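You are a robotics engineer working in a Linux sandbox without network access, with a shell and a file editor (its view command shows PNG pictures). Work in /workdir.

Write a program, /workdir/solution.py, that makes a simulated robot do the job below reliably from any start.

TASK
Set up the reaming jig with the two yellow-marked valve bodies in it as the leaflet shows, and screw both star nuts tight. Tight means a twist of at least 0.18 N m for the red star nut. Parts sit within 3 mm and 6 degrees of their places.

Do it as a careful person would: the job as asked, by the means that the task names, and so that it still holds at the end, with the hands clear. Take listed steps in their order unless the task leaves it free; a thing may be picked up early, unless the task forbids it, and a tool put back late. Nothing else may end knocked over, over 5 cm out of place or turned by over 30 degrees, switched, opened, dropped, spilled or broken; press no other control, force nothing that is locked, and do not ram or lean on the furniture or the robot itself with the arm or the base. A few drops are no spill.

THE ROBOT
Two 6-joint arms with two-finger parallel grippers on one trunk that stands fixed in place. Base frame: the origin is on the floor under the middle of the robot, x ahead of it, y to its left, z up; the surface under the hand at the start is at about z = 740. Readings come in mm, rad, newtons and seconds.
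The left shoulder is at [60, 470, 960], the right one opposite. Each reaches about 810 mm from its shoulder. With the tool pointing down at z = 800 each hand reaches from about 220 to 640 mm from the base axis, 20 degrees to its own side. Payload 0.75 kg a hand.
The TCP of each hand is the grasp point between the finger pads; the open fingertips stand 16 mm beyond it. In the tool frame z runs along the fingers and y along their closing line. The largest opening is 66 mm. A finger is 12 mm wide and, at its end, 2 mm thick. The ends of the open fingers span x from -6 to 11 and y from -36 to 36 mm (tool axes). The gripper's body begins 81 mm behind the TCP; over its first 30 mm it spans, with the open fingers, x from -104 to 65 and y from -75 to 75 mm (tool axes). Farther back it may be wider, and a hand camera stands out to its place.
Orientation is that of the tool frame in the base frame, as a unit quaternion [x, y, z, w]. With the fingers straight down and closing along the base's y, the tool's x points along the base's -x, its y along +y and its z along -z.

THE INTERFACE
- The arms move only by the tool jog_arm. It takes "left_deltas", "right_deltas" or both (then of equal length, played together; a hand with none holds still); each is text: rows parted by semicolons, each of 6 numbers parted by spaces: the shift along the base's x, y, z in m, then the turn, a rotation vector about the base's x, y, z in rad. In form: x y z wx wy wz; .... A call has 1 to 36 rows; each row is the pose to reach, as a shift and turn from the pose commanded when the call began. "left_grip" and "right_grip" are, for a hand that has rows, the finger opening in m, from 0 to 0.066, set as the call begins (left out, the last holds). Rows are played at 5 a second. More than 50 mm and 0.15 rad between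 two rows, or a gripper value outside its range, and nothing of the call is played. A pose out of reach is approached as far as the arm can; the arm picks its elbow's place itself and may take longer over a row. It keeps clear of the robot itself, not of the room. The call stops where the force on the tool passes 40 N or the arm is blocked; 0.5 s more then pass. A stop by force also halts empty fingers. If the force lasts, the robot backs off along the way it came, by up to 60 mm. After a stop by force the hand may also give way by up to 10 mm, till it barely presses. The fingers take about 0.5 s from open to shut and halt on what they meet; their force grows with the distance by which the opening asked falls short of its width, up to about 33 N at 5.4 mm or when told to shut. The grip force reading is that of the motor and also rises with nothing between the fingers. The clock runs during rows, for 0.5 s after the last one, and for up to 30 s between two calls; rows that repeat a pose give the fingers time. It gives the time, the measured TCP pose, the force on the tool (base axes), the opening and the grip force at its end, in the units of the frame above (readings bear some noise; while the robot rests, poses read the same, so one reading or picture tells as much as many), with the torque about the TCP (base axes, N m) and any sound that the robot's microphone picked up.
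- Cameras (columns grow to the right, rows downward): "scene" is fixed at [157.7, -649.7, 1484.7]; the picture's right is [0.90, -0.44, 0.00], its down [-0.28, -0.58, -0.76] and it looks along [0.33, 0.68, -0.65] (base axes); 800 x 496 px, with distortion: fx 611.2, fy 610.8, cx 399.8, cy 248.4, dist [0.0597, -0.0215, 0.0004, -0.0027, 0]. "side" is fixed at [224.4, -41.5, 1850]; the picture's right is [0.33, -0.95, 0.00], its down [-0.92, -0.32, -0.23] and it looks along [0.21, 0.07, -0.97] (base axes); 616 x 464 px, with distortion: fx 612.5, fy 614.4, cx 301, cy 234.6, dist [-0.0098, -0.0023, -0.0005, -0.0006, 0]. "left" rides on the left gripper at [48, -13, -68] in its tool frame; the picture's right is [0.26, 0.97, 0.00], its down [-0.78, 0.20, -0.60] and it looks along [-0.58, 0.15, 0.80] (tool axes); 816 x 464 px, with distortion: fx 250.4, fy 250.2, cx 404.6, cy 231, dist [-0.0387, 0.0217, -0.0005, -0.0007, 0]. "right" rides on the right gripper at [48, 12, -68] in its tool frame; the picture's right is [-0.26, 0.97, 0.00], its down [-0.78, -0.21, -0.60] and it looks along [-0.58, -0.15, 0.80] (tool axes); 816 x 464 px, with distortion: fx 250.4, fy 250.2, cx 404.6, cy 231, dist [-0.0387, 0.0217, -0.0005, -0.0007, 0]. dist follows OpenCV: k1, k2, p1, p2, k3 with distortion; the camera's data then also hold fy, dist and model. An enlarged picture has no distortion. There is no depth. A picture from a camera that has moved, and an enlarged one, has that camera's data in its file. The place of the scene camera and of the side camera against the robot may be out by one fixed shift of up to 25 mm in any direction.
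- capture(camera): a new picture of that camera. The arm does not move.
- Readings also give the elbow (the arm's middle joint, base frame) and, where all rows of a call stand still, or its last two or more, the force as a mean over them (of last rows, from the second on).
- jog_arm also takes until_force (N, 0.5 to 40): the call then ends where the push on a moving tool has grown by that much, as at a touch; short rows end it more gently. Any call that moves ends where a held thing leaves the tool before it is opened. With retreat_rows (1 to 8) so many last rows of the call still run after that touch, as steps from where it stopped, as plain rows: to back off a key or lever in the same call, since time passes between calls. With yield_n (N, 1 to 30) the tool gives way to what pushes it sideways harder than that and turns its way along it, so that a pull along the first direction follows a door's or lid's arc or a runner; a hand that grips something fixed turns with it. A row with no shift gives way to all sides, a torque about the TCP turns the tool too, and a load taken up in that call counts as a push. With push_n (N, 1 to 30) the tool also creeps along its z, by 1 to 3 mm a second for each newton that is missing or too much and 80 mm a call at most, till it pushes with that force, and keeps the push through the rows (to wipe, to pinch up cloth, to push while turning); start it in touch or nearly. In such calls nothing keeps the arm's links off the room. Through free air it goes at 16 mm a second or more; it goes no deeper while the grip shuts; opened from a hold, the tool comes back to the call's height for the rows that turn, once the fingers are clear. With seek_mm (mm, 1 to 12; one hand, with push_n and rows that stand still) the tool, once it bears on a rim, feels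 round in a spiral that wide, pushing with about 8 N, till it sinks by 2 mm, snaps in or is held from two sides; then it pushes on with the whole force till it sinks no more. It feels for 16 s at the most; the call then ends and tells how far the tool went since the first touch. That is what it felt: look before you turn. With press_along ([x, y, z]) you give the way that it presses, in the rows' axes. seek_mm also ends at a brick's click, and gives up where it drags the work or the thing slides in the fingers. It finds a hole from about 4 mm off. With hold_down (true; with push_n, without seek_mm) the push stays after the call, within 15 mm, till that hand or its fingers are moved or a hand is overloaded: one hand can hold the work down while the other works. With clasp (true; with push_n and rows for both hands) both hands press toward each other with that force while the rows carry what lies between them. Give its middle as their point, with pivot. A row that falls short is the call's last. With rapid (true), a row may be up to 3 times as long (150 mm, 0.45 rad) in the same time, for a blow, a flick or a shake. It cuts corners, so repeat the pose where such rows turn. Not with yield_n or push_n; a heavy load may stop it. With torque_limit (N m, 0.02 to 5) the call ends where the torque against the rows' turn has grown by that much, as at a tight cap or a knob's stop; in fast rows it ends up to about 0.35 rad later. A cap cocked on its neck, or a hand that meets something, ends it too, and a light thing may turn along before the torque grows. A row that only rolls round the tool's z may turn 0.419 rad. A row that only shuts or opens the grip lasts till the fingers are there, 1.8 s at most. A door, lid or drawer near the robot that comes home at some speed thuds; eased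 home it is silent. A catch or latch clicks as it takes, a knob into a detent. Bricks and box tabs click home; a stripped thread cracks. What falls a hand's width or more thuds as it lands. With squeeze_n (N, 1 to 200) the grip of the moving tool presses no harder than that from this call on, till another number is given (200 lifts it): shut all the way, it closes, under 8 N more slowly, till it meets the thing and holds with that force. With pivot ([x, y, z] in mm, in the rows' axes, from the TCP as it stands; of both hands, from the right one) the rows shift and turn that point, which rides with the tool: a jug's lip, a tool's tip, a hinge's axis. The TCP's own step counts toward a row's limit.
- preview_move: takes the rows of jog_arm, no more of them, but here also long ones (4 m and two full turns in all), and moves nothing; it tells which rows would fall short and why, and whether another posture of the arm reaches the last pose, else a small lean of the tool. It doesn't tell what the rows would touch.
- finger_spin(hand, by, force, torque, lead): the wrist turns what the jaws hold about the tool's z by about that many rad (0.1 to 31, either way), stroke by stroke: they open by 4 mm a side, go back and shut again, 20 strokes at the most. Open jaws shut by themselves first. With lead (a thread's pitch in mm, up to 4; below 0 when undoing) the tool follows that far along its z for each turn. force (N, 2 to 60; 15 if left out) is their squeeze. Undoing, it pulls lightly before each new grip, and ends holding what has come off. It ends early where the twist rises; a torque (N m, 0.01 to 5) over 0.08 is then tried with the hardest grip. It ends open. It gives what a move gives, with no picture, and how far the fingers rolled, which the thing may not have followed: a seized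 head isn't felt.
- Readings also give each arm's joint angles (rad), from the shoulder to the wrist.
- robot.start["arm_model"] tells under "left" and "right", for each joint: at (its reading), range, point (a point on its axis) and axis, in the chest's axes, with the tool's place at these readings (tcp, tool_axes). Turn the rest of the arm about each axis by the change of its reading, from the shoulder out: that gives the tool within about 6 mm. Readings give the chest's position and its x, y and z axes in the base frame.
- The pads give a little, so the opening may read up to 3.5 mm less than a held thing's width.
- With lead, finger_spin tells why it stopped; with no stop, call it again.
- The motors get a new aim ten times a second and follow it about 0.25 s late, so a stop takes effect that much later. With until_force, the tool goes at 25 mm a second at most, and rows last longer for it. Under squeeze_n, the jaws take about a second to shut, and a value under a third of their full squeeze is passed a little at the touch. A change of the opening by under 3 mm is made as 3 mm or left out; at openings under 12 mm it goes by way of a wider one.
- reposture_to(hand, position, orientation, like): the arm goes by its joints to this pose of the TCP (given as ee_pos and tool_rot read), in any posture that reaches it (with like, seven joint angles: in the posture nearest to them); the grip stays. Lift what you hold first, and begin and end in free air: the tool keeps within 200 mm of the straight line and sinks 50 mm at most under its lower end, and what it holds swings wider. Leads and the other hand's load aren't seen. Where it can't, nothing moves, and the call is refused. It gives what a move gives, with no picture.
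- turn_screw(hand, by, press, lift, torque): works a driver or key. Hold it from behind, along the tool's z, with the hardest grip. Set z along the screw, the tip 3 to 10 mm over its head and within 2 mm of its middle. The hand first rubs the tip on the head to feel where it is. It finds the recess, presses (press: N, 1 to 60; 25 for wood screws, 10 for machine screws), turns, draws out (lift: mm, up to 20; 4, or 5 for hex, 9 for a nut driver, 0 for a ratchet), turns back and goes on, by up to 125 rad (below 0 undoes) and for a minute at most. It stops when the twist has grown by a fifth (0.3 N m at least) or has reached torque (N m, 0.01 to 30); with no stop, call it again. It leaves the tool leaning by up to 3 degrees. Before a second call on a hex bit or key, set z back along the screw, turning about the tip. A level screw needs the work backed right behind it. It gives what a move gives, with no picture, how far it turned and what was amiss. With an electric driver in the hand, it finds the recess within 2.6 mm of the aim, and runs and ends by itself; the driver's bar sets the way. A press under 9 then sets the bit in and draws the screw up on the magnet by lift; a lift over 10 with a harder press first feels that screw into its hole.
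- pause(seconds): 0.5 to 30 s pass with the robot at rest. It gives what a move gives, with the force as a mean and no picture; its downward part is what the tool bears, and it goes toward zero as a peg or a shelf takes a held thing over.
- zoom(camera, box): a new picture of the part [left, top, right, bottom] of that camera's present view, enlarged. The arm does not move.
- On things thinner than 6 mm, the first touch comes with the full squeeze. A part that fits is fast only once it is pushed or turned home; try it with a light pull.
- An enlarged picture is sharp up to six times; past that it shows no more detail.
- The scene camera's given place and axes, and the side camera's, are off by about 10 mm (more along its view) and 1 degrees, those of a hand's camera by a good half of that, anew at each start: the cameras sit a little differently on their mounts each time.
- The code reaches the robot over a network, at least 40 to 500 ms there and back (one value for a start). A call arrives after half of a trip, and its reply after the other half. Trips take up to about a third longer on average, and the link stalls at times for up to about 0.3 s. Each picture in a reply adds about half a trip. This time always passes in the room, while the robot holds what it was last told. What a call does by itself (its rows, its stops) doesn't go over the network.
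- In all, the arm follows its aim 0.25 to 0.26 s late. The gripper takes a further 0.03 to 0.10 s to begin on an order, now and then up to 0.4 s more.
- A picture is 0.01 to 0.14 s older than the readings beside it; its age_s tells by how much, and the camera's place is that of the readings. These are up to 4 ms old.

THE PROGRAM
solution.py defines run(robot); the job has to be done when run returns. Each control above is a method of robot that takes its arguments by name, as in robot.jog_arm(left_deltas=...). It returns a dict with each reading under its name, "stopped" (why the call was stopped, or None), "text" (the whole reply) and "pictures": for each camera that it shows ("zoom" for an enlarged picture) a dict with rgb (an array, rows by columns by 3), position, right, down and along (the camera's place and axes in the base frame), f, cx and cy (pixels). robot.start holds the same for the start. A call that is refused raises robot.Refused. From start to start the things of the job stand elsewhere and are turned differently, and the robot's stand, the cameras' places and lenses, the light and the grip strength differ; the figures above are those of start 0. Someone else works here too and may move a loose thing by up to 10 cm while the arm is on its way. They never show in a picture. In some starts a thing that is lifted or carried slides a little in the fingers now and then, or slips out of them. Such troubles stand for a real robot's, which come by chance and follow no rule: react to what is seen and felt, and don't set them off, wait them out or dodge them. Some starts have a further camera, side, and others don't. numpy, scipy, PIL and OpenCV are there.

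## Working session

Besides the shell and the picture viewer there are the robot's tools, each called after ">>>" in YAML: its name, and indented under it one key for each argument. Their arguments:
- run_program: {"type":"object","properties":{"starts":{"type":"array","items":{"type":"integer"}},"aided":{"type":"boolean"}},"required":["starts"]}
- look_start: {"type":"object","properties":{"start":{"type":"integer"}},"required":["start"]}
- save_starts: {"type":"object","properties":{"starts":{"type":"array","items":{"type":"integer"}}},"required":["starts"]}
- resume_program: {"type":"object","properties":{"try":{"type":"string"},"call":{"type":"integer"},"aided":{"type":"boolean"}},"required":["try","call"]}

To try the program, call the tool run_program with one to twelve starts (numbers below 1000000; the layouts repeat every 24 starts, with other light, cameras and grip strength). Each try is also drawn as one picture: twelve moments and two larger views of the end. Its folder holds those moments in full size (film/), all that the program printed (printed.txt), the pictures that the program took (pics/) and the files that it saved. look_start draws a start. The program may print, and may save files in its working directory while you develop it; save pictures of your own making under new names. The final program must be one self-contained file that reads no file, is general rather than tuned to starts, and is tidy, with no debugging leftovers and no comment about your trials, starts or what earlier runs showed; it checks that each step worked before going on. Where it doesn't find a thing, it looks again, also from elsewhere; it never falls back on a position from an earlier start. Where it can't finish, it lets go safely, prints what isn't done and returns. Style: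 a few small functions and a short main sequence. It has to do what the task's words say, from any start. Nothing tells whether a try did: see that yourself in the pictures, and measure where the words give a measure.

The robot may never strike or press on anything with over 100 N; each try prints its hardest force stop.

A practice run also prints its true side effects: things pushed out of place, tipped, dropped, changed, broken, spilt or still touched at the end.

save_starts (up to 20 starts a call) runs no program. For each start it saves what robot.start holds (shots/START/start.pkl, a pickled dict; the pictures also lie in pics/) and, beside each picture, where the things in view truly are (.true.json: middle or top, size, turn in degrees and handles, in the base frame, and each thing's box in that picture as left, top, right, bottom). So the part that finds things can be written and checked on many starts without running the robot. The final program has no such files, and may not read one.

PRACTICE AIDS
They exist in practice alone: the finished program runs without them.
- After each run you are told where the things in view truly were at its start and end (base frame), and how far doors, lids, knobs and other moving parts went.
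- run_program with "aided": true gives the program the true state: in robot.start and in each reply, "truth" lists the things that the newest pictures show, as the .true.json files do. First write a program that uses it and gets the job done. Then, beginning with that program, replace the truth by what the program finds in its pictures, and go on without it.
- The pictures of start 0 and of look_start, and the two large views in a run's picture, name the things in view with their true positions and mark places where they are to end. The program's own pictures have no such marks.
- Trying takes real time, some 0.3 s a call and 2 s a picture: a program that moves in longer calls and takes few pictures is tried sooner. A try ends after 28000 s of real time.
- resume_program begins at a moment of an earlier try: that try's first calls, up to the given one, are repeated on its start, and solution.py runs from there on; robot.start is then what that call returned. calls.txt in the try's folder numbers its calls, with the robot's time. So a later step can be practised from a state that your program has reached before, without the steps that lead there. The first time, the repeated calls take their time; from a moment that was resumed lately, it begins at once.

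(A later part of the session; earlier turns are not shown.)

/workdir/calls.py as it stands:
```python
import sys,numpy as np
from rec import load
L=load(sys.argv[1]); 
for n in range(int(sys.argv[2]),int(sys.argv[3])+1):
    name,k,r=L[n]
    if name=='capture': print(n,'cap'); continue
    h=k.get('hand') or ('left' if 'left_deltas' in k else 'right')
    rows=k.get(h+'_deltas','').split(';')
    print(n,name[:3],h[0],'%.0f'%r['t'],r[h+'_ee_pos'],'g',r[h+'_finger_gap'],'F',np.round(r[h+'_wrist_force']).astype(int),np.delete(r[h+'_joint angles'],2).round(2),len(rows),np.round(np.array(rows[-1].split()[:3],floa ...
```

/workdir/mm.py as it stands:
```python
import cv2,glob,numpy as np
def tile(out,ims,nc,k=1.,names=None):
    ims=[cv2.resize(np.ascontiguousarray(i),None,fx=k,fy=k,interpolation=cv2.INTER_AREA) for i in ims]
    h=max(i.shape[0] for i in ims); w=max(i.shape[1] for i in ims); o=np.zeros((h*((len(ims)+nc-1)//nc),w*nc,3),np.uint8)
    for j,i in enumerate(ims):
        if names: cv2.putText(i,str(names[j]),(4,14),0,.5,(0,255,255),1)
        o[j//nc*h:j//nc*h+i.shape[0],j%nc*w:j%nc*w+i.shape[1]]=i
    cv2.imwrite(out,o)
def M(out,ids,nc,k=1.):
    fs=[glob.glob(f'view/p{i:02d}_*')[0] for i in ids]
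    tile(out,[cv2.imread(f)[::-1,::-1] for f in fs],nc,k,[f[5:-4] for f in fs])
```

```bash
cd /workdir && python lg.py 030 | cut -c1-500
```

```text
== 030_start1 27 moves
121 vee [-50 -17] l14 c0.3 t8: !125 gone vee block !125 vee block has gone
240 body [50 10] r27 c2.4 t30: !246 valve body lies otherwise
413 wash relay r24 c2.9 t8: !423 stopped in row 1 (right hand): force on tool passed its limi
423 wash relay r24 c2.9 t8: !428 washer does not show !442 examined 3 0.90 <255.1 -253.1 740.2 y0.0 t0.0> [0.0 -0.0 1.0
562 screw l t0 r220 sunk 6.70 0 S.87 [0.9 -0.4 -0.6] 1.05
623 screw l t30 r120 sunk 8.33 2 S.89 [0.6 -0.9 -0.5] 0.47
802 screw l t0 r220 sunk 7.62 2 S.85 [0.6 0.2 -0.6] 0.93 DONE end 1708s
== 030_start2 23 moves
32 body relay l27 c6.9 t45: !37 gone valve bod !37 valve body has gone
79 vee [50 -17] l14 c2.5 t23: !83 vee block lies otherwise
188 wash relay r24 c10.1 t41: !193 washer does not show
262 wash relay l24 c6.9 t30: !266 washer has gone
473 wash [-102 10] l24 c0.4 t16: H.87(0.3,-0.4,p2.0) L10[-1.2 0.5 0.6] S.91 [-0.1 -0.4 0.5] 1.60 !500 no way to bring a washer to its seat !500 no way to bring a washer to its seat !500 no way to bring a washer to its seat !500 no way to bring a washer to its seat !500 no way to bring a washer to its seat !500 no way to bring a washer to its seat !500 no way to bring a washer to its seat !500 FAILED no way to bring a washer to its seat end 1004s
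```

```bash
cd /workdir && awk '($1>=188 && $1<=205)||($1>=262 && $1<=270)' runs/030_start2/log.txt | grep -v " cal \|settle" | cut -c1-230;  awk '($1>=413 && $1<=429)' runs/030_start1/log.txt | grep -v " cal " | cut -c1-230; python calls.py 030_start1 417 424; ls runs/030_start2/s0{19,26}* | xargs -n1 basename | tr '\n' ' '; python - <<'E'
import cv2,glob
from mm import tile
fs=[glob.glob('runs/030_start%d/s%04d_*'%a)[0] for a in ((2,193),(2,196),(1,428))]+sorted(glob.glob('runs/030_start1/s041[4-9]_*'))[-1:]
tile('/workdir/view/a.png',[cv2.imread(f) for f in fs],2,.8,[f.split('/')[-1] for f in fs])
E
```

```text
 188   341   seat 0.93 [-0.4 -0.4 -0.7] 2.68
 188   341 MOVE washer <619.2 -47.3 739.8 y0.0 t0.1> relay <330.0 -30.0 740.0 y0.0 t0.0> right 24 10.16 <614.4 -57.9 755.5 y60.0 t41.2> <330.0 -41.1 755.1 y90.0 t41.0>
 193   367   locate <619.2 -47.3 739.8 y0.0 t0.1> <619.8 -47.5 740.9 y-0.0 t0.0> 0.24
 193   367 TROUBLE the washer does not show
 193   367 MOVE guide pillar <547.3 374.1 760.5 y82.5 t1.1> relay <340.0 -90.0 754.0 y0.0 t0.0> left 12 3.68 <547.2 375.0 832.5 y135.2 t22.0> <339.3 -88.2 826.0 y112.5 t23.0>
 199   386   locate <547.3 374.1 760.5 y82.5 t1.1> <547.3 374.9 758.5 y82.5 t1.5> 0.90
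 202   392   gripped 11.00 12 [0.1 -0.3 -0.3]
 262   510   new washer <618.7 -48.0 738.5 y0.0 t0.0> 440.48 []
 262   510   seat 0.96 [0.1 -0.7 -0.8] 0.23
 262   510 MOVE washer <626.8 110.7 740.2 y-0.0 t0.1> relay <400.0 180.0 740.0 y0.0 t0.0> left 24 6.97 <625.0 113.7 760.3 y119.9 t29.9> <396.6 179.1 760.1 y-165.0 t30.0>
 266   524   new valve body <653.1 105.8 739.4 y170.1 t0.5> 201.58 ['washer']
 266   524 TROUBLE the washer has gone
 266   524 MOVE valve body <484.7 -273.2 739.3 y11.0 t0.2> relay <348.0 -82.0 739.2 y-45.0 t0.0> right 27 3.72 <486.0 -269.9 792.8 y-108.9 t0.2> <351.2 -81.2 792.7 y-165.0 t0.0>
 413   725   seat 0.86 [-0.4 0.1 0.4] 4.15
 413   725 MOVE washer <250.8 -261.1 739.5 y0.0 t0.1> relay <260.0 -10.0 740.0 y0.0 t0.0> right 24 2.90 <254.9 -257.9 757.6 y-142.5 t8.0> <264.8 -8.0 758.1 y-157.5 t8.0>
 417   735   locate <250.8 -261.1 739.5 y0.0 t0.1> <250.4 -264.4 736.6 y0.0 t0.1> 0.81
 420   740    settle [0.5 0.6 -1.7]
 421   741    settle [0.4 0.5 -1.6]
 422   742    settle [0.5 0.5 -1.7]
 423   743 TROUBLE stopped in row 1 (right hand): the force on the tool passed its limit at 40 N (the readings are from after the stop); the commanded pose is now the measured one
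 423   743 MOVE washer <250.4 -264.4 736.6 y-0.0 t0.1> relay <260.0 -10.0 740.0 y0.0 t0.0> right 24 2.92 <252.9 -259.9 754.7 y-120.0 t8.0> <264.8 -8.0 758.1 y-157.5 t8.0>
 428   750   locate <250.4 -264.4 736.6 y-0.0 t0.1> <250.1 -263.9 737.1 y0.0 t0.1> 0.13
 428   750 TROUBLE the washer does not show
417 cap
418 jog r 738 [272.5, -268.2, 764.8] g 37.7 F [0 2 3] [ 0.77  0.36  2.24 -0.02  0.65  0.06] 3 [ -0.7  -6.3 -22.6] 
419 jog r 739 [271.0, -268.5, 755.3] g 37.4 F [ 0 -1 10] [ 0.77  0.38  2.25 -0.02  0.62  0.06] 2 [ -2.1   1.8 -10.2] 
420 jog r 740 [271.3, -268.6, 755.2] g 37.7 F [-4 -6 16] [ 0.77  0.39  2.25 -0.02  0.62  0.05] 2 [ 4.2  1.9 -0.4] 
421 jog r 741 [271.4, -268.5, 755.1] g 37.7 F [-5 -7 18] [ 0.77  0.39  2.25 -0.02  0.62  0.05] 2 [-0.8  1.4 -0.8] 
422 jog r 742 [271.4, -268.5, 755.1] g 37.7 F [-6 -8 21] [ 0.77  0.39  2.25 -0.02  0.62  0.05] 2 [-0.1  0.1 -0.8] 
423 jog r 743 [271.6, -267.9, 755.5] g 24.2 F [1 2 2] [ 0.77  0.39  2.24 -0.01  0.63  0.06] 4 [0. 0. 0.] stopped in row 1 (right hand): the force on the tool passed its limit 
424 jog r 745 [274.8, -265.1, 830.7] g 23.8 F [ 0  0 -4] [ 0.77  0.17  2.21 -0.01  0.87  0.05] 5 [ 6.1  4.5 82.2] 
s0193_locate.jpg s0199_locate.jpg s0262_seat.jpg Traceback (most recent call last):
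  File "<stdin>", line 3, in <module>
IndexError: list index out of range
```

```bash
cd /workdir && python - <<'E'
import cv2,glob
from mm import tile
from rec import load,unpack
fs=[glob.glob('runs/030_start%d/s%04d_*'%a)[0] for a in ((2,193),(2,262),(1,417),(1,428))]
tile('/workdir/view/a.png',[cv2.imread(f) for f in fs],2,.8,[f.split('/')[-1] for f in fs])
E
grep -n "washer" runs/030_start2/log.txt | head -8 | cut -c1-150
```

```text
32:  32    54   new washer <619.4 -47.7 738.9 y-0.0 t0.0> 594.29 []
33:  32    54   new washer <559.1 -403.3 738.8 y-0.0 t0.0> 724.40 []
92: 168   305   new washer <626.8 110.7 740.2 y-0.0 t0.1> 222.00 ['valve body']
103: 188   341 MOVE washer <619.2 -47.3 739.8 y0.0 t0.1> relay <330.0 -30.0 740.0 y0.0 t0.0> right 24 10.16 <614.4 -57.9 755.5 y60.0 t41.2> <330.0 -41
106: 193   367 TROUBLE the washer does not show
132: 262   510   new washer <618.7 -48.0 738.5 y0.0 t0.0> 440.48 []
134: 262   510 MOVE washer <626.8 110.7 740.2 y-0.0 t0.1> relay <400.0 180.0 740.0 y0.0 t0.0> left 24 6.97 <625.0 113.7 760.3 y119.9 t29.9> <396.6 179
136: 266   524   new valve body <653.1 105.8 739.4 y170.1 t0.5> 201.58 ['washer']
```

```bash
cd /workdir; wc -l src/*; cat src/a_geo.py src/b_models.py
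```

```text
      0 src/__pycache__
    282 src/a_geo.py
    171 src/b_models.py
    216 src/c_arm.py
    252 src/d_see.py
    131 src/f_plan.py
    289 src/g_bench.py
    448 src/h_work.py
   1789 total
"""Sets up the reaming jig with two valve bodies, as its leaflet shows. Units: mm, rad, N."""
import math
from collections import namedtuple
from contextlib import suppress
from functools import cached_property, lru_cache
from itertools import product

import cv2
import numpy as np
from numpy.linalg import inv, norm
from scipy.optimize import least_squares
from scipy.spatial import ConvexHull
from scipy.spatial.transform import Rotation

from devlog import log, dev  #dev
PI, DEG = math.pi, math.pi / 180


class Trouble(Exception):
    """A step did not work."""


# ---------------------------------------------------------------- poses

def turn(x, y, z):
    """The rotation matrix of a rotation vector."""
    return cv2.Rodrigues(np.array([x, y, z], float))[0]


def pose(place=(0, 0, 0), axes=None):
    T = np.eye(4)
    T[:3, 3] = place
    if axes is not None:
        T[:3, :3] = axes
    return T


def flat(x, y, z=0., yaw=0.):
    return pose((x, y, z), turn(0, 0, yaw))


def spin(x, y, z):
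    return pose(axes=turn(x, y, z))


def raised(T, height):
    return pose((0, 0, height)) @ T


def twist(d):
    return pose(d[:3], turn(*d[3:]))


def untwist(T):
    return np.r_[T[:3, 3], Rotation.from_matrix(T[:3, :3]).as_rotvec()]


def adjoint(T):
    """Carries a small twist from the frame T into the frame that T is given in."""
    R = T[:3, :3]
    return np.block([[R, np.cross(T[:3, 3], R.T).T], [np.zeros((3, 3)), R]])


def apply(T, points):
    return np.asarray(points, float) @ T[:3, :3].T + T[:3, 3]


def unit(v):
    return v / np.maximum(norm(v, axis=-1, keepdims=True), 1e-9)


def spread(*sigmas):
    return np.diag(np.array(sigmas, float) ** 2)


def tilt(A, B):
    """The angle between the z axes of two poses."""
    return math.acos(min(1., max(-1., A[:3, 2] @ B[:3, 2])))


# ---------------------------------------------------------------- shapes

def ring(r, z, n=20, at=(0, 0)):
    a = np.arange(n) * 2 * PI / n
    return np.c_[at[0] + r * np.cos(a), at[1] + r * np.sin(a), np.full(n, float(z))]


def rectangle(w, d, z, at=(0, 0)):
    return np.array([[at[0] + a * w / 2, at[1] + b * d / 2, z] for a, b in ((-1, -1), (1, -1), (1, 1), (-1, 1))], float)


class Shape:
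    """A thing as convex solids, with the edges that a camera sees on it."""

    def __init__(self):
        self.points, self.ways = np.zeros((0, 3)), np.zeros((0, 3))
        self.barrels, self.corners, self.faces = [], [], []

    def line(self, a, b, step=1.5):
        a, b = np.array(a, float), np.array(b, float)
        n = max(1, round(norm(b - a) / step))
        self.points = np.r_[self.points, a + np.outer((np.arange(n) + .5) / n, b - a)]
        self.ways = np.r_[self.ways, np.tile(unit(b - a), (n, 1))]
        return self

    def loop(self, corners, step=1.5):
        for a, b in zip(corners, np.roll(corners, -1, 0)):
            self.line(a, b, step)
        return self

    def circle(self, r, z, T=np.eye(4)):
        return self.loop(apply(T, ring(r, z, 36)), 9)

    def solid(self, *corners):
        corners = np.concatenate(corners)
        self.corners.append(corners)
        self.faces.append(np.unique(ConvexHull(corners).equations.round(5), axis=0))
        return self

    def prism(self, base, rise, step=1.5, solid=True):
        top = base + rise
        self.loop(base, step).loop(top, step)
        for a, b in zip(base, top):
            self.line(a, b, step)
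        return self.solid(base, top) if solid else self

    def barrel(self, r, z0, z1, T=np.eye(4), rims=(0, 1), r1=None):
        r1 = r if r1 is None else r1
        for k in rims:
            self.circle((r, r1)[k], (z0, z1)[k], T)
        self.barrels.append((T, r, r1, z0, z1))
        return self.solid(apply(T, ring(r, z0)), apply(T, ring(r1, z1)))

    def add(self, other, T):
        self.points, self.ways = np.r_[self.points, apply(T, other.points)], np.r_[self.ways, other.ways @ T[:3, :3].T]
        self.barrels += [(T @ barrel[0], *barrel[1:]) for barrel in other.barrels]
        for corners in other.corners:
            self.solid(apply(T, corners))
        return self

    def edges(self, eye):
        """Points on the edges and on the barrels' outlines as seen from the eye, with their directions."""
        points, ways = [self.points], [self.ways]
        for T, r0, r1, z0, z1 in self.barrels:
            x, y, z = apply(inv(T), eye)
            ratio = (r0 + (r1 - r0) * (z - z0) / (z1 - z0)) / max(math.hypot(x, y), 1e-6)
            n = int((z1 - z0) / 1.5 + .25)
            for side in (-1, 1) if abs(ratio) < 1 and n else ():
                a = math.atan2(y, x) + side * math.acos(ratio)
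                A, B = apply(T, [[r * math.cos(a), r * math.sin(a), h] for r, h in ((r0, z0), (r1, z1))])
                points.append(A + np.outer((np.arange(n) + .5) / n, B - A))
                ways.append(np.tile(unit(B - A), (n, 1)))
        return np.concatenate(points), np.concatenate(ways)

    def hides(self, eye, points, margin):
        """Which of the points lie behind the solids, grown by the margin."""
        hidden = np.zeros(len(points), bool)
        for faces in self.faces:
            slope = (points - eye) @ faces[:, :3].T
            t = -(faces[:, :3] @ eye + faces[:, 3] - margin) / np.where(np.abs(slope) < 1e-9, 1e-9, slope)
            hidden |= np.where(slope < 0, t, 0).max(1).clip(0) < np.where(slope >= 0, t, 1).min(1).clip(None, 1)
        return hidden

    def distance(self, points, least=25.):
        """How far the nearest of the points stays outside the solids, if that is less than the given length."""
        for corners, faces in zip(self.corners, self.faces):
            near = points
            for k in (2, 0, 1):
                near = near[(near[:, k] > corners[:, k].min() - least) & (near[:, k] < corners[:, k].max() + least)]
            least = (faces[:, :3] @ near.T + faces[:, 3:]).max(0).min(initial=least)
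        return least

    @lru_cache
    def skin(self):
        """Points all over the surface, about 3 mm apart."""
        points = []
        for corners in self.corners:
            for a, b, c in corners[ConvexHull(corners).simplices]:
                n = int(max(norm(a - b), norm(b - c), norm(a - c)) / 2.5) + 1
                i, j = np.triu_indices(n + 1)
                points.append(a + np.outer(i / n, b - a) + np.outer(1 - j / n, c - a))
        points = np.concatenate(points)
        return points[np.unique((points / 3).round(), axis=0, return_index=True)[1]]


# ---------------------------------------------------------------- pictures

class View:
    """A picture with its lens. Points and poses are in the camera's frame."""

    def __init__(self, picture):
        self.rgb = picture['rgb']
        self.size = np.array(self.rgb.shape[1::-1])
        self.focal = np.array([picture['f'], picture.get('fy', picture['f'])])
        self.centre = np.array([picture['cx'], picture['cy']])
        self.dist = np.array(picture.get('dist', np.zeros(5)), float)
        axes = Rotation.from_matrix(np.c_[picture['right'], picture['down'], picture['along']])
        self.told = pose(picture['position'], axes.as_matrix())
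        self.tones = cv2.GaussianBlur(np.sqrt(self.rgb.astype(np.float32) + 8) * 16, (0, 0), .6)

    def pixels(self, points):
        z = np.maximum(points[..., 2], 1.)
        x, y = points[..., 0] / z, points[..., 1] / z
        k1, k2, p1, p2, _ = self.dist
        r = np.minimum(x * x + y * y, 5.)
        g = 1 + k1 * r + k2 * r * r
        bent = [x * g + 2 * p1 * x * y + p2 * (r + 2 * x * x), y * g + p1 * (r + 2 * y * y) + 2 * p2 * x * y]
        return np.stack(bent, -1) * self.focal + self.centre

    def ray(self, pixel):
        lens = np.r_[np.c_[np.diag(self.focal), self.centre], [[0, 0, 1]]]
        xy = cv2.undistortPointsIter(np.array([[pixel]], float), lens, self.dist, None, None, (3, 40, 1e-7))
        return np.r_[xy[0, 0], 1.]

    def inside(self, uv, margin=2):
        return ((uv > margin) & (uv < self.size - 1 - margin)).all(-1)

    def outline(self, shape, T, grow=0):
        """The pixels that a shape covers."""
        mask = np.zeros(self.rgb.shape[:2], np.uint8)
        for corners in shape.corners:
            points = apply(T, corners)
            ahead, behind = points[points[:, 2] > 8][:, None], points[points[:, 2] <= 8]
            if len(ahead) and len(behind):
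                cuts = ahead + (behind - ahead) * ((8 - ahead[..., 2:]) / (behind[:, 2:] - ahead[..., 2:]))
                points = np.r_[ahead[:, 0], cuts.reshape(-1, 3)]
            if len(ahead):
                hull = cv2.convexHull((self.pixels(points).clip(-4000, 4000) * 8).astype(np.int32))
                cv2.fillConvexPoly(mask, hull, 1, shift=3)
        return (cv2.dilate(mask, np.ones((2 * grow + 1,) * 2, np.uint8)) if grow else mask) > 0

    def visible(self, shape, T, others):
        """The edge points of a shape that neither it nor the others hide."""
        eye = inv(T)[:3, 3]
        points, ways = shape.edges(eye)
        seen = apply(T, points)
        ok = (seen[:, 2] > 10) & self.inside(self.pixels(seen))
        ok[ok] = ~shape.hides(eye, points[ok], -.25)
        for other, place in others:
            back = inv(place)
            ok[ok] = ~other.hides(back[:3, 3], apply(back, seen[ok]), .8)
        return points[ok], ways[ok]

    def scan(self, T, points, ways, reach, image):
        """Steps in the image across each edge point: their offsets and strengths, and how a twist moves the point."""
        seen = apply(T, points)
        uv = self.pixels(seen)
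        along = self.pixels(apply(T, points + .2 * ways)) - uv
        weight = np.minimum(norm(along, axis=1) * 4, 1)
        along = unit(along)
        across = np.c_[-along[:, 1], along[:, 0]]
        slide = np.stack([((self.pixels(seen + .1 * T[:3, k]) - uv) * across).sum(1) * 10 for k in range(3)], 1)
        steps = np.arange(-reach - 1, reach + 1.01, .5)
        grid = uv[:, None] + steps[:, None] * across[:, None]
        profile = sum(cv2.remap(image, (grid + k * along[:, None]).astype(np.float32), None, cv2.INTER_LINEAR,
                                borderMode=cv2.BORDER_REPLICATE) for k in (-1, 0, 1)) / 3
        slope = np.sqrt((np.atleast_3d(profile[:, 2:] - profile[:, :-2]) ** 2).mean(2))
        a, b, c = slope[:, :-2], slope[:, 1:-1], slope[:, 2:]
        peak = (b > a) & (b >= c)
        offset = steps[2:-2] + .25 * (a - c) / np.minimum(a - 2 * b + c, -1e-6) * peak
        return np.c_[slide, np.cross(points, slide)], offset, b * peak, weight

    def fit(self, shape, T, prior, reaches, others=(), image=None, start=None, faint=4.):
        """Draws a shape's edges onto the picture's. Gives the pose, the share of edges found and the covariance."""
        guess, trust = T, inv(prior)
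        T = T if start is None else start
        for reach in reaches:
            points, ways = self.visible(shape, T, others)
            if len(points) < 10:
                return T, 0., prior
            J, offset, step, weight = self.scan(T, points, ways, reach, self.tones if image is None else image)
            merit = step ** 2 / (step ** 2 + (2.5 * faint) ** 2) * (step > .6 * faint)
            merit *= np.sqrt(step / np.maximum(step.max(1, keepdims=True), 1e-6))
            moved, d = untwist(inv(guess) @ T), np.zeros(6)
            for width in np.repeat(np.geomspace(max(reach / 2, .7), max(reach / 6, .6), 5), 2):
                match = merit * np.exp(-.5 * ((offset - (J @ d)[:, None]) / width) ** 2)
                total = match.sum(1) + 1e-9
                weighted = J.T * (weight * total / (total + .15) / (2 * width) ** 2)
                H = weighted @ J + trust
                d = np.linalg.solve(H, weighted @ ((match * offset).sum(1) / total) - trust @ moved)
            T = T @ twist(d)
        return T, float(weight @ (total > .15) / weight.sum()), inv(H)
from a_geo import *  #dev


# ---------------------------------------------------------------- the hand and the things

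TABLE, PLATE = 740., 20.
POCKET_DEPTH, VALVE_FOOT, STUD_TOP, THREAD, PITCH = 7., 13., 99., 6.9, 1.25
BRIDGE_FOOT = VALVE_FOOT + 51
BRIDGE_TOP = BRIDGE_FOOT + 12
POCKETS = [flat(x, y, 0, yaw) for x, y, yaw in
           [(x, 10, PI / 2) for x in (-77, -23, 23, 77)] + [(x, -17, 0) for x in (-50, 50)]]
TIP, PAD_X = 16., 3.4


def block(x0, x1, y0, y1, z0, z1):
    return np.array(list(product((x0, x1), (y0, y1), (z0, z1))), float)


@lru_cache
def finger_shape(gap):
    """The fingers in the tool frame, with the edges that the hand's camera sees."""
    hand = Shape()
    for k in (-1, 1):
        def finger(*points):
            return np.array([(x, k * (gap / 2 + y), z) for x, y, z in points])
        front, back = finger((8.5, .8, 16.8), (16.9, 18.9, -25)), finger((-1.6, 0, 16.8), (-24, 6.2, -45))
        for a, b in (front, back, finger((7.5, 0, 16.8), (-.6, 0, 16.8))):
            hand.line(a + .04 * (b - a), b - .04 * (b - a), .8)
        waist = finger((19, 5, -36), (19, 23, -36), (-21, 5, -36), (-21, 23, -36))
        hand.solid(finger((8.5, 0, 16.8), (8.5, .8, 16.8), (-1.6, 0, 16.8), (-1.6, .8, 16.8)), waist)
        hand.solid(waist, finger(*product((-28, 30), (6, 28), (-52, -60))), finger(*product((-22, 22), (6, 29), (-77,))))
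    return hand


@lru_cache
def palm_shape(side):
    """The gripper's body and camera in the tool frame."""
    hand = Shape().solid(block(-22, 22, -77, 77, -101, -76), block(-38, 33, -25, 25, -101, -76))
    hand.solid(block(30, 66, -12 - 13 * side, 12 - 13 * side, -96, -72))
    hand.solid(block(-116, -100, -26, 26, -122, -98), block(-75, -30, -26, 26, -138, -116))
    return hand.solid(block(-40, 35, -35, 35, -235, -101))


def jig_shape():
    jig = Shape().prism(rectangle(300, 100, -PLATE), [0, 0, PLATE], 3)
    for pocket in POCKETS:
        jig.loop(apply(pocket, rectangle(33.6, 17.6, 0)), 2)
    for k in (-1, 1):
        jig.circle(7.5, 0, flat(132 * k, 10)).barrel(7, 0, 4, flat(102 * k, 10))
        jig.barrel(4, 4, STUD_TOP - 1, flat(102 * k, 10), rims=()).circle(3.3, STUD_TOP, flat(102 * k, 10))
        for y in (-39, 39):
            jig.prism(apply(flat(138 * k, y, 0, PI / 2), ring(5.4, 0, 6)), [0, 0, 3], 2)
    return jig


def vee_shape():
    face = np.array([(x, -7, z) for x, z in ((0, 0), (15, 0), (15, 26), (11, 26), (0, 15))], float)
    vee = Shape().prism(np.r_[face[1:], face[3:0:-1] * [-1, 1, 1]], [0, 14, 0], solid=False)
    return vee.solid(face, face * [1, -1, 1]).solid(face * [-1, 1, 1], face * [-1, -1, 1])


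def pillar_shape():
    pillar = Shape().barrel(6, -14, 0, rims=()).barrel(10, 0, 5.3).barrel(6, 5.3, 73, rims=(1,))
    return pillar.barrel(6, 73, 77, rims=(1,), r1=3.8)


def rack_shape():
    return Shape().prism(rectangle(100, 44, 0), [0, 0, 18], 3)


def valve_shape():
    valve = Shape().barrel(13.6, 38, 49.3, rims=()).barrel(13.6, 49.3, 51, rims=(1,), r1=12.2).circle(10.2, 51)
    valve.prism(ring(15.5, 28.2, 6)[:, [1, 0, 2]], [0, 0, 7.3]).solid(ring(12, 2), ring(12, 38))
    for yaw in (0, PI, -PI / 2):
        T = flat(0, 0, 12, yaw) @ spin(0, PI / 2, 0)
        valve.barrel(10.4, 12, 23, T, rims=()).barrel(11.2, 24, 36.2, T, rims=())
        valve.barrel(11.2, 36.2, 38, T, rims=(1,), r1=9.4).circle(7.3, 38, T)
    return valve


def bridge_shape():
    bridge = Shape().prism(rectangle(292, 40, 0), [0, 0, 12], 2)
    for k, (x, r) in product((-1, 1), ((132, 7.4), (102, 5.8), (50, 11.2))):
        bridge.circle(r, 12, flat(k * x, 0))
    return bridge


def bush_shape():
    bush = Shape().barrel(10, 0, 11).barrel(14.7, 11, 22.4, rims=(0,))
    return bush.circle(14.35, 22.9).circle(8.45, 23).circle(7.15, 22.4).circle(7.3, 0)


def washer_shape():
    return Shape().barrel(12, 0, 7.8).circle(5.3, 8)


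def nut_shape():
    star = ring(1, 0, 56) * (16.45 + 1.5 * np.cos(np.arange(56) * PI / 4))[:, None]
    nut = Shape().barrel(9.2, 0, 8.8, rims=(0,)).loop(star + [0, 0, 8.8], 9).loop(star + [0, 0, 18.1], 9)
    return nut.solid(ring(16.4, 8.8), ring(16.4, 18.1), ring(14, 19.8)).circle(8.8, 20).circle(5.3, 20)


ROUND = 48


class Kind:
    """A sort of thing. Its frame has the origin under its middle as it stands in the jig.

    turns: how many yaws are as good as each other; period: the yaw after which it looks the same;
    holds: (yaw of the closing line, width, height of the fingertips); entry: the way from first touch to its seat;
    tipped: turns that lay it on its other faces.
    """

    def __init__(self, name, shape, colour, period, turns=1, holds=(), seats=(), entry=0., weight=0., tipped=()):
        self.name, self.shape, self.colour, self.period, self.turns = name, shape, colour, period, turns
        self.holds, self.seats, self.entry, self.weight = holds, seats, entry, weight
        self.choice = 2 * PI / turns if turns < ROUND else 0
        self.corners = np.concatenate(shape.corners)
        self.middle = (self.corners.min(0) + self.corners.max(0)) / 2
        self.radius = norm(self.corners - self.middle, axis=1).max()
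        self.rests = [pose((*-apply(R, self.middle)[:2], -apply(R, self.corners)[:, 2].min())) @ R for R in (np.eye(4), *tipped)]

    def turned(self, place, like, period=None):
        """Of the poses that look the same as this one, the nearest to another."""
        R, period = place[:3, :3].T @ like[:3, :3], self.period if period is None else period
        yaw = math.atan2(R[1, 0] - R[0, 1], R[0, 0] + R[1, 1])
        return place @ spin(0, 0, round(yaw / period) * period if period else yaw)


def pair(x, z):
    return [flat(-x, 10, z), flat(x, 10, z)]


ON_FACE, ON_END, UPSIDE_DOWN = spin(PI / 2, 0, 0), spin(0, PI / 2, 0), spin(PI, 0, 0)
JIG = Kind('jig', jig_shape(), 'steel', 2 * PI)
RACK = Kind('rack', rack_shape(), 'steel', PI)
RACK_HOLES = [flat(-25, 0, 18), flat(25, 0, 18)]
FULL_RACK = Kind('full rack', rack_shape().add(pillar_shape(), RACK_HOLES[0]).add(pillar_shape(), RACK_HOLES[1]), 'steel', PI)
VEE = Kind('vee block', vee_shape(), 'black', PI, 2, [(PI / 2, 30, 15), (0, 14, 11.5)],
           [raised(pocket, -POCKET_DEPTH) for pocket in POCKETS], POCKET_DEPTH, .7, [ON_FACE, ON_END, UPSIDE_DOWN])
PILLAR = Kind('guide pillar', pillar_shape(), 'steel', 0, ROUND, [(0, 12, 30), (0, 12, 54)], pair(132, 0), 14, .8,
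              [spin(0, PI / 2 + .06, 0)])
VALVE = Kind('valve body', valve_shape(), 'brass', 2 * PI, 1, [(k * PI / 12, 27, 37.5) for k in range(24)],
             pair(50, VALVE_FOOT), 8, 2.)
BRIDGE = Kind('bridge plate', bridge_shape(), 'blue', PI, 2, [(0, 40, 2)], [flat(0, 10, BRIDGE_FOOT)],
              STUD_TOP - BRIDGE_FOOT, 3.4)
BUSH = Kind('guide bush', bush_shape(), 'steel', 0, ROUND, [(0, 30, 13)], pair(50, BRIDGE_TOP - 11), 11, .5, [ON_END, UPSIDE_DOWN])
WASHER = Kind('washer', washer_shape(), 'brass', 0, ROUND, [(0, 24, 2)], pair(102, BRIDGE_TOP), STUD_TOP - BRIDGE_TOP, .3)
NUT = Kind('star nut', nut_shape(), 'red', 0, ROUND, [(0, 35, 8.5)], pair(102, BRIDGE_TOP + 8 + THREAD), 8, .3, [ON_END, UPSIDE_DOWN])
STEPS = [VEE, PILLAR, VALVE, BRIDGE, BUSH, WASHER, NUT]


class Thing:
    """A thing at its place.

    doubt: how poorly it was seen; seat: its seat in the jig once it is built in; sunk: how far it is screwed down.
    """

    def __init__(self, kind, place, doubt=0.):
        self.kind, self.place, self.doubt, self.seat, self.sunk = kind, place, doubt, None, 0.

    @property
    def middle(self):
        return apply(self.place, self.kind.middle)

    @property
    def upright(self):
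        return self.place[2, 2] > .98

    def overlaps(self, other):
        return any(a.kind.shape.distance(apply(inv(a.place), [b.middle])) < 8 for a, b in ((self, other), (other, self)))wc: src/__pycache__: Is a directory
```

```bash
cd /workdir; cat src/c_arm.py
```

```text
from b_models import *  #dev


# ---------------------------------------------------------------- the arms

SIDES = {'left': 1, 'right': -1}
DOWN = pose(axes=np.diag([-1., 1, -1]))
UPPER_ARM, FOREARM, HAND, CROOK = math.hypot(60, 300), 300., 200., math.atan2(60, 300)
LOWEST, HIGHEST = np.array([-1.6, -1.5, .55, -2.6, .3, -2.95]), np.array([1.6, 1.15, 2.9, 2.6, 2.1, 2.95])
SAG = np.array([0, 2.8, 1.8, 9, 9, 9]) / 1000
STICK, STICK_LOADED = np.array([2.8, 4, 7, 3, 4.4, 3]) / 1000, np.array([0, 1.45, 0, 0, 0, 0]) / 1000
TRUNK = 185.
LEAST_MOVE = np.array([.8, 1, 1.5, 2, 2, 2]) / 1000


def links(side, q):
    """The frames of the six joints and of the tool."""
    steps = [((60, 470 * side, 960), (0, 0, -side * q[0])), ((0, 0, 0), (0, q[1], 0)),
             ((60, 0, 300), (0, q[2] - PI / 2, 0)), ((FOREARM, 0, 0), (-side * q[3], 0, 0)),
             ((0, 0, 0), (0, q[4], 0)), ((0, 0, 0), (-side * q[5], 0, 0)), ((HAND, 0, 0), (0, PI / 2, 0))]
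    frames = [np.eye(4)]
    for place, rotation in steps:
        frames.append(frames[-1] @ pose(place, turn(*rotation)))
    return frames[1:]


def joints_for(side, T, least_elbow=.4):
    """The elbow-up joint angles for a tool pose or an array of them; out of reach, the arm points at it."""
    x, y, z = np.moveaxis(T[..., :3, 3] - HAND * T[..., :3, 2] - (60, 470 * side, 960), -1, 0)
    stretch = (x * x + y * y + z * z - UPPER_ARM ** 2 - FOREARM ** 2) / (2 * UPPER_ARM * FOREARM)
    bend, yaw = np.arccos(np.clip(stretch, -1, math.cos(least_elbow - CROOK))), np.arctan2(y, x)
    rise = np.arctan2(z, np.hypot(x, y)) + np.arctan2(FOREARM * np.sin(bend), UPPER_ARM + FOREARM * np.cos(bend))
    M = Rotation.from_euler('ZY', np.c_[np.ravel(yaw), np.ravel(bend - rise)]).inv().as_matrix()
    M = M.reshape(*T.shape[:-2], 3, 3) @ T[..., :3, :3]
    return np.stack([-side * yaw, PI / 2 - CROOK - rise, bend + CROOK, -side * np.arctan2(M[..., 1, 2], -M[..., 2, 2]),
                     np.arccos(M[..., 0, 2].clip(-1, 1)), -side * np.arctan2(M[..., 0, 1], -M[..., 0, 0])], -1)


def joint_twists(side, frames):
    """How each joint moves the tool, as twists in the base frame."""
    axes = [-side * frames[0][:3, 2], frames[1][:3, 1], frames[2][:3, 1],
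            -side * frames[3][:3, 0], frames[4][:3, 1], -side * frames[5][:3, 0]]
    return np.c_[np.cross([F[:3, 3] for F in frames[:6]], axes), axes].T


def tool_pose(place, yaw=0., lean=0.):
    """Fingers down, leaning away from the camera's side; at yaw 0 the camera is on the robot's side."""
    return flat(*place, yaw) @ spin(0, -lean, 0) @ DOWN


class Arm:
    """One arm, steered by its joint readings against sag and friction, and calibrated by its camera."""

    def __init__(self, robot, name):
        self.robot, self.name, self.side = robot, name, SIDES[name]
        self.read(robot.start)
        self.aim, self.edge, self.bias, self.slack = None, np.zeros(6), np.zeros(6), np.zeros(6)
        self.opening, self.held, self.grasp, self.partner, self.adrift = 66., None, None, None, True
        self.mount = inv(links(self.side, self.q)[-1]) @ View(robot.start['pictures'][name]).told
        self.errors = np.zeros(15)
        self.doubt = spread(.03, .015, .015, .05, .03, .03, 15, 15, .5, .5, .3, 1.5, .004, .004, .004)
        self.parking = tool_pose((290, 480 * self.side, 1020))

    def read(self, reply):
        angles = np.delete(reply[self.name + '_joint angles'], 2)

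        def misfit(q):
            frames = links(self.side, q)
            return np.r_[(q - angles) / .0003, (frames[-1][:3, 3] - reply[self.name + '_ee_pos']) / .04,
                         (frames[2][:3, 3] - reply[self.name + '_elbow']) / .06]
        self.q = least_squares(misfit, angles, method='lm', max_nfev=21).x
        self.gap, self.reply = reply[self.name + '_finger_gap'], reply

    def tool(self, q=None):
        """Where the fingers truly are at these joint readings."""
        q = self.q if q is None else q
        return pose(self.errors[6:9]) @ links(self.side, q + self.errors[:6])[-1] @ twist(self.errors[9:])

    def solve(self, T, least_elbow=.4):
        T = pose(-self.errors[6:9]) @ T @ inv(twist(self.errors[9:]))
        return joints_for(self.side, T, least_elbow + self.errors[2]) - self.errors[:6]

    def lifted(self, q, level):
        """Joint angles that hold the tool at a height straight above where these do, or as nearly as the joints can."""
        T = self.tool(q)
        change = self.solve(raised(T, level - T[2, 3]), min(.8, q[2])) - q
        return np.clip(q + (change + PI) % (2 * PI) - PI, LOWEST - .15, HIGHEST + .1)

    def allows(self, q, spare=0.):
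        return ((q > LOWEST - spare) & (q < HIGHEST + spare)).all(-1)

    def aloft(self, tool, margin=0.):
        """Whether the hand and the wrist keep off the robot's trunk and the table."""
        corners = np.concatenate(palm_shape(self.side).corners)
        x, y, z = np.moveaxis(tool[..., :3, :3] @ corners.T + tool[..., :3, 3:], -2, 0)
        return ((np.hypot(x, y) > TRUNK + margin) & (z > TABLE + 4)).all(-1)

    def uncertainty(self, q, frame):
        """How the calibration errors move the hand, as twists in a frame, and the covariance of that."""
        frames = links(self.side, q + self.errors[:6])
        hand = adjoint(inv(frame) @ self.tool(q))
        J = np.c_[adjoint(inv(frame)) @ np.c_[joint_twists(self.side, frames), np.eye(6, 3)], hand]
        return J, J @ self.doubt @ J.T + hand @ spread(.6, .6, .6, .003, .003, .003) @ hand.T

    def learn(self, J, prior, shift, posterior):
        """Takes in that the hand was seen off its reckoned pose by a twist."""
        gain = self.doubt @ J.T @ inv(prior)
        self.errors = self.errors + gain @ shift
        self.doubt = self.doubt - gain @ (prior - posterior) @ gain.T

    def give(self, q):
        """How far each joint sags under its load, and half the width of its friction band."""
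        frames = links(self.side, q)
        at = [F[:3, 3] for F in frames]
        weights = [(1, (at[1] + at[2]) / 2, 7.8), (2, (at[2] + at[3]) / 2, 7.4),
                   (5, apply(frames[6], (-12, 0, -120)), 8.3), (5, at[6], self.held.kind.weight if self.held else 0)]
        twists = joint_twists(self.side, frames)
        torque = sum(-w / 1000 * (twists[2] + twists[3] * p[1] - twists[4] * p[0]) * (np.arange(6) <= last)
                     for last, p, w in weights)
        return SAG * torque, STICK + STICK_LOADED * np.abs(torque) + self.slack

    def order(self, control, **arguments):
        try:
            self.read(getattr(self.robot, control)(**arguments))
        except self.robot.Refused as refusal:
            self.aim, self.adrift = self.q - self.give(self.q)[0], True
            raise Trouble(f'the robot refused: {refusal}') from None

    def play(self, aims, opening=None, **options):
        """Sends joint aims as rows. After a stop, the pose commanded to either arm is only roughly known."""
        if opening is not None:
            self.opening = opening
            options[self.name + '_grip'] = opening / 1000
        for first in range(0, len(aims), 36):
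            start, rows = links(self.side, self.aim)[-1], []
            for self.aim in aims[first:first + 36]:
                T = links(self.side, self.aim)[-1]
                row = np.r_[(T[:3, 3] - start[:3, 3]) / 1000, untwist(T @ inv(start))[3:]]
                rows.append(' '.join(f'{value:.6f}' for value in row))
            self.order('jog_arm', **{self.name + '_deltas': '; '.join(rows)}, **options)
            if self.reply['stopped'] or 'out of reach' in self.reply['text']:
                self.aim, self.edge, self.adrift, self.partner.adrift = self.q.copy(), np.zeros(6), True, True
                raise Trouble(self.reply['stopped'] or 'the arm fell short')

    def pace(self, a, b, step):
        """Joint angles from a to b, in rows that the robot takes; shorter ones with the arm stretched out."""
        n = 1
        while True:
            path = [a + (b - a) * k / n for k in range(n + 1)]
            poses = [links(self.side, q)[-1] for q in path]
            moves = np.array([untwist(inv(A) @ B) for A, B in zip(poses, poses[1:])])
            bend = min(a[2], b[2]) - CROOK
            need = max(norm(moves[:, :3], axis=1).max() / min(step, 12 + 22 * bend ** 2), norm(moves[:, 3:], axis=1).max() / .135,
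                       abs(b[2] - a[2]) / n / (.02 + .12 * bend))
            if need <= 1:
                return path[1:]
            n = math.ceil(n * need)

    def follow(self, path, step=40., opening=None, hold=1, touching=False, **options):
        """Goes through joint readings, each joint leading by its friction and sag."""
        last, aims, moved = self.q, [self.aim], np.zeros(6, bool)
        for q in path:
            sag, stick = self.give(q)
            moves = np.abs(q - last) > LEAST_MOVE
            self.edge, moved = np.where(moves, np.sign(q - last), self.edge), moved | moves
            self.bias = self.bias * math.exp(-(norm(q - last) / .35) ** 2)
            aims += self.pace(aims[-1], np.where(moved, q - sag + self.edge * stick + self.bias, aims[0]), step)
            last = np.where(moves, q, last)
        self.play(aims[1:] + aims[-1:] * hold, opening, **options)
        if not touching:
            short = moved * np.clip(path[-1] - self.q, -.012, .012)
            self.bias = self.bias + .4 * short
            self.slack = np.clip(self.slack + .08 * self.edge * short * (not self.adrift), -.002, .008)

    def repose(self, q):
        """Goes to joint angles through free air, and so comes to know the commanded pose."""
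        T = links(self.side, q)[-1]
        self.order('reposture_to', hand=self.name, position=T[:3, 3].tolist(), like=np.insert(q, 2, 0).tolist(),
                   orientation=Rotation.from_matrix(T[:3, :3]).as_quat().tolist())
        self.aim, self.edge, self.bias, self.adrift = q, np.zeros(6), np.zeros(6), False

    def miss(self, T, point=(PAD_X, 0, TIP)):
        """How far a point of the hand is from where the tool pose T would have it."""
        return apply(T, point) - apply(self.tool(), point)

    def slide(self, T, step=12., **options):
        """Goes straight to a tool pose."""
        now = self.tool()
        n = int(norm(T[:3, 3] - now[:3, 3]) / 25) + 1
        move = untwist(inv(now) @ T)
        path = [self.solve(now @ twist(move * k / n)) for k in range(1, n + 1)]
        if not all(self.allows(q, .14) for q in path):
            raise Trouble('out of reach')
        self.follow(path, step, **options)

    def settle(self, T, across=.7, upright=1.5, point=(PAD_X, 0, TIP), tries=6):
        """Corrects until a point of the hand is at its place."""
        for _ in range(tries):
            miss = self.miss(T, point)
            if norm(miss[:2]) < across and abs(miss[2]) < upright and norm(untwist(inv(T) @ self.tool())[3:]) < .012:
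                return
            self.slide(T)
            log('   settle', self.miss(T, point))  #dev

    def empty(self):
        """Whether the fingers have closed on nothing."""
        return self.gap < self.opening + 2 or 'left the tool' in str(self.reply.get('stopped'))

    def grip(self, opening):
        self.play([self.aim] * 4, opening)

    def look(self):
        """A picture by the hand's camera, with the joint readings and the hand as it shows in it."""
        view = View(self.robot.capture(camera=self.name)['pictures'][self.name])
        view.arm, view.q, view.hand = self, self.q, finger_shape(round(self.gap, 1))
        return view
```

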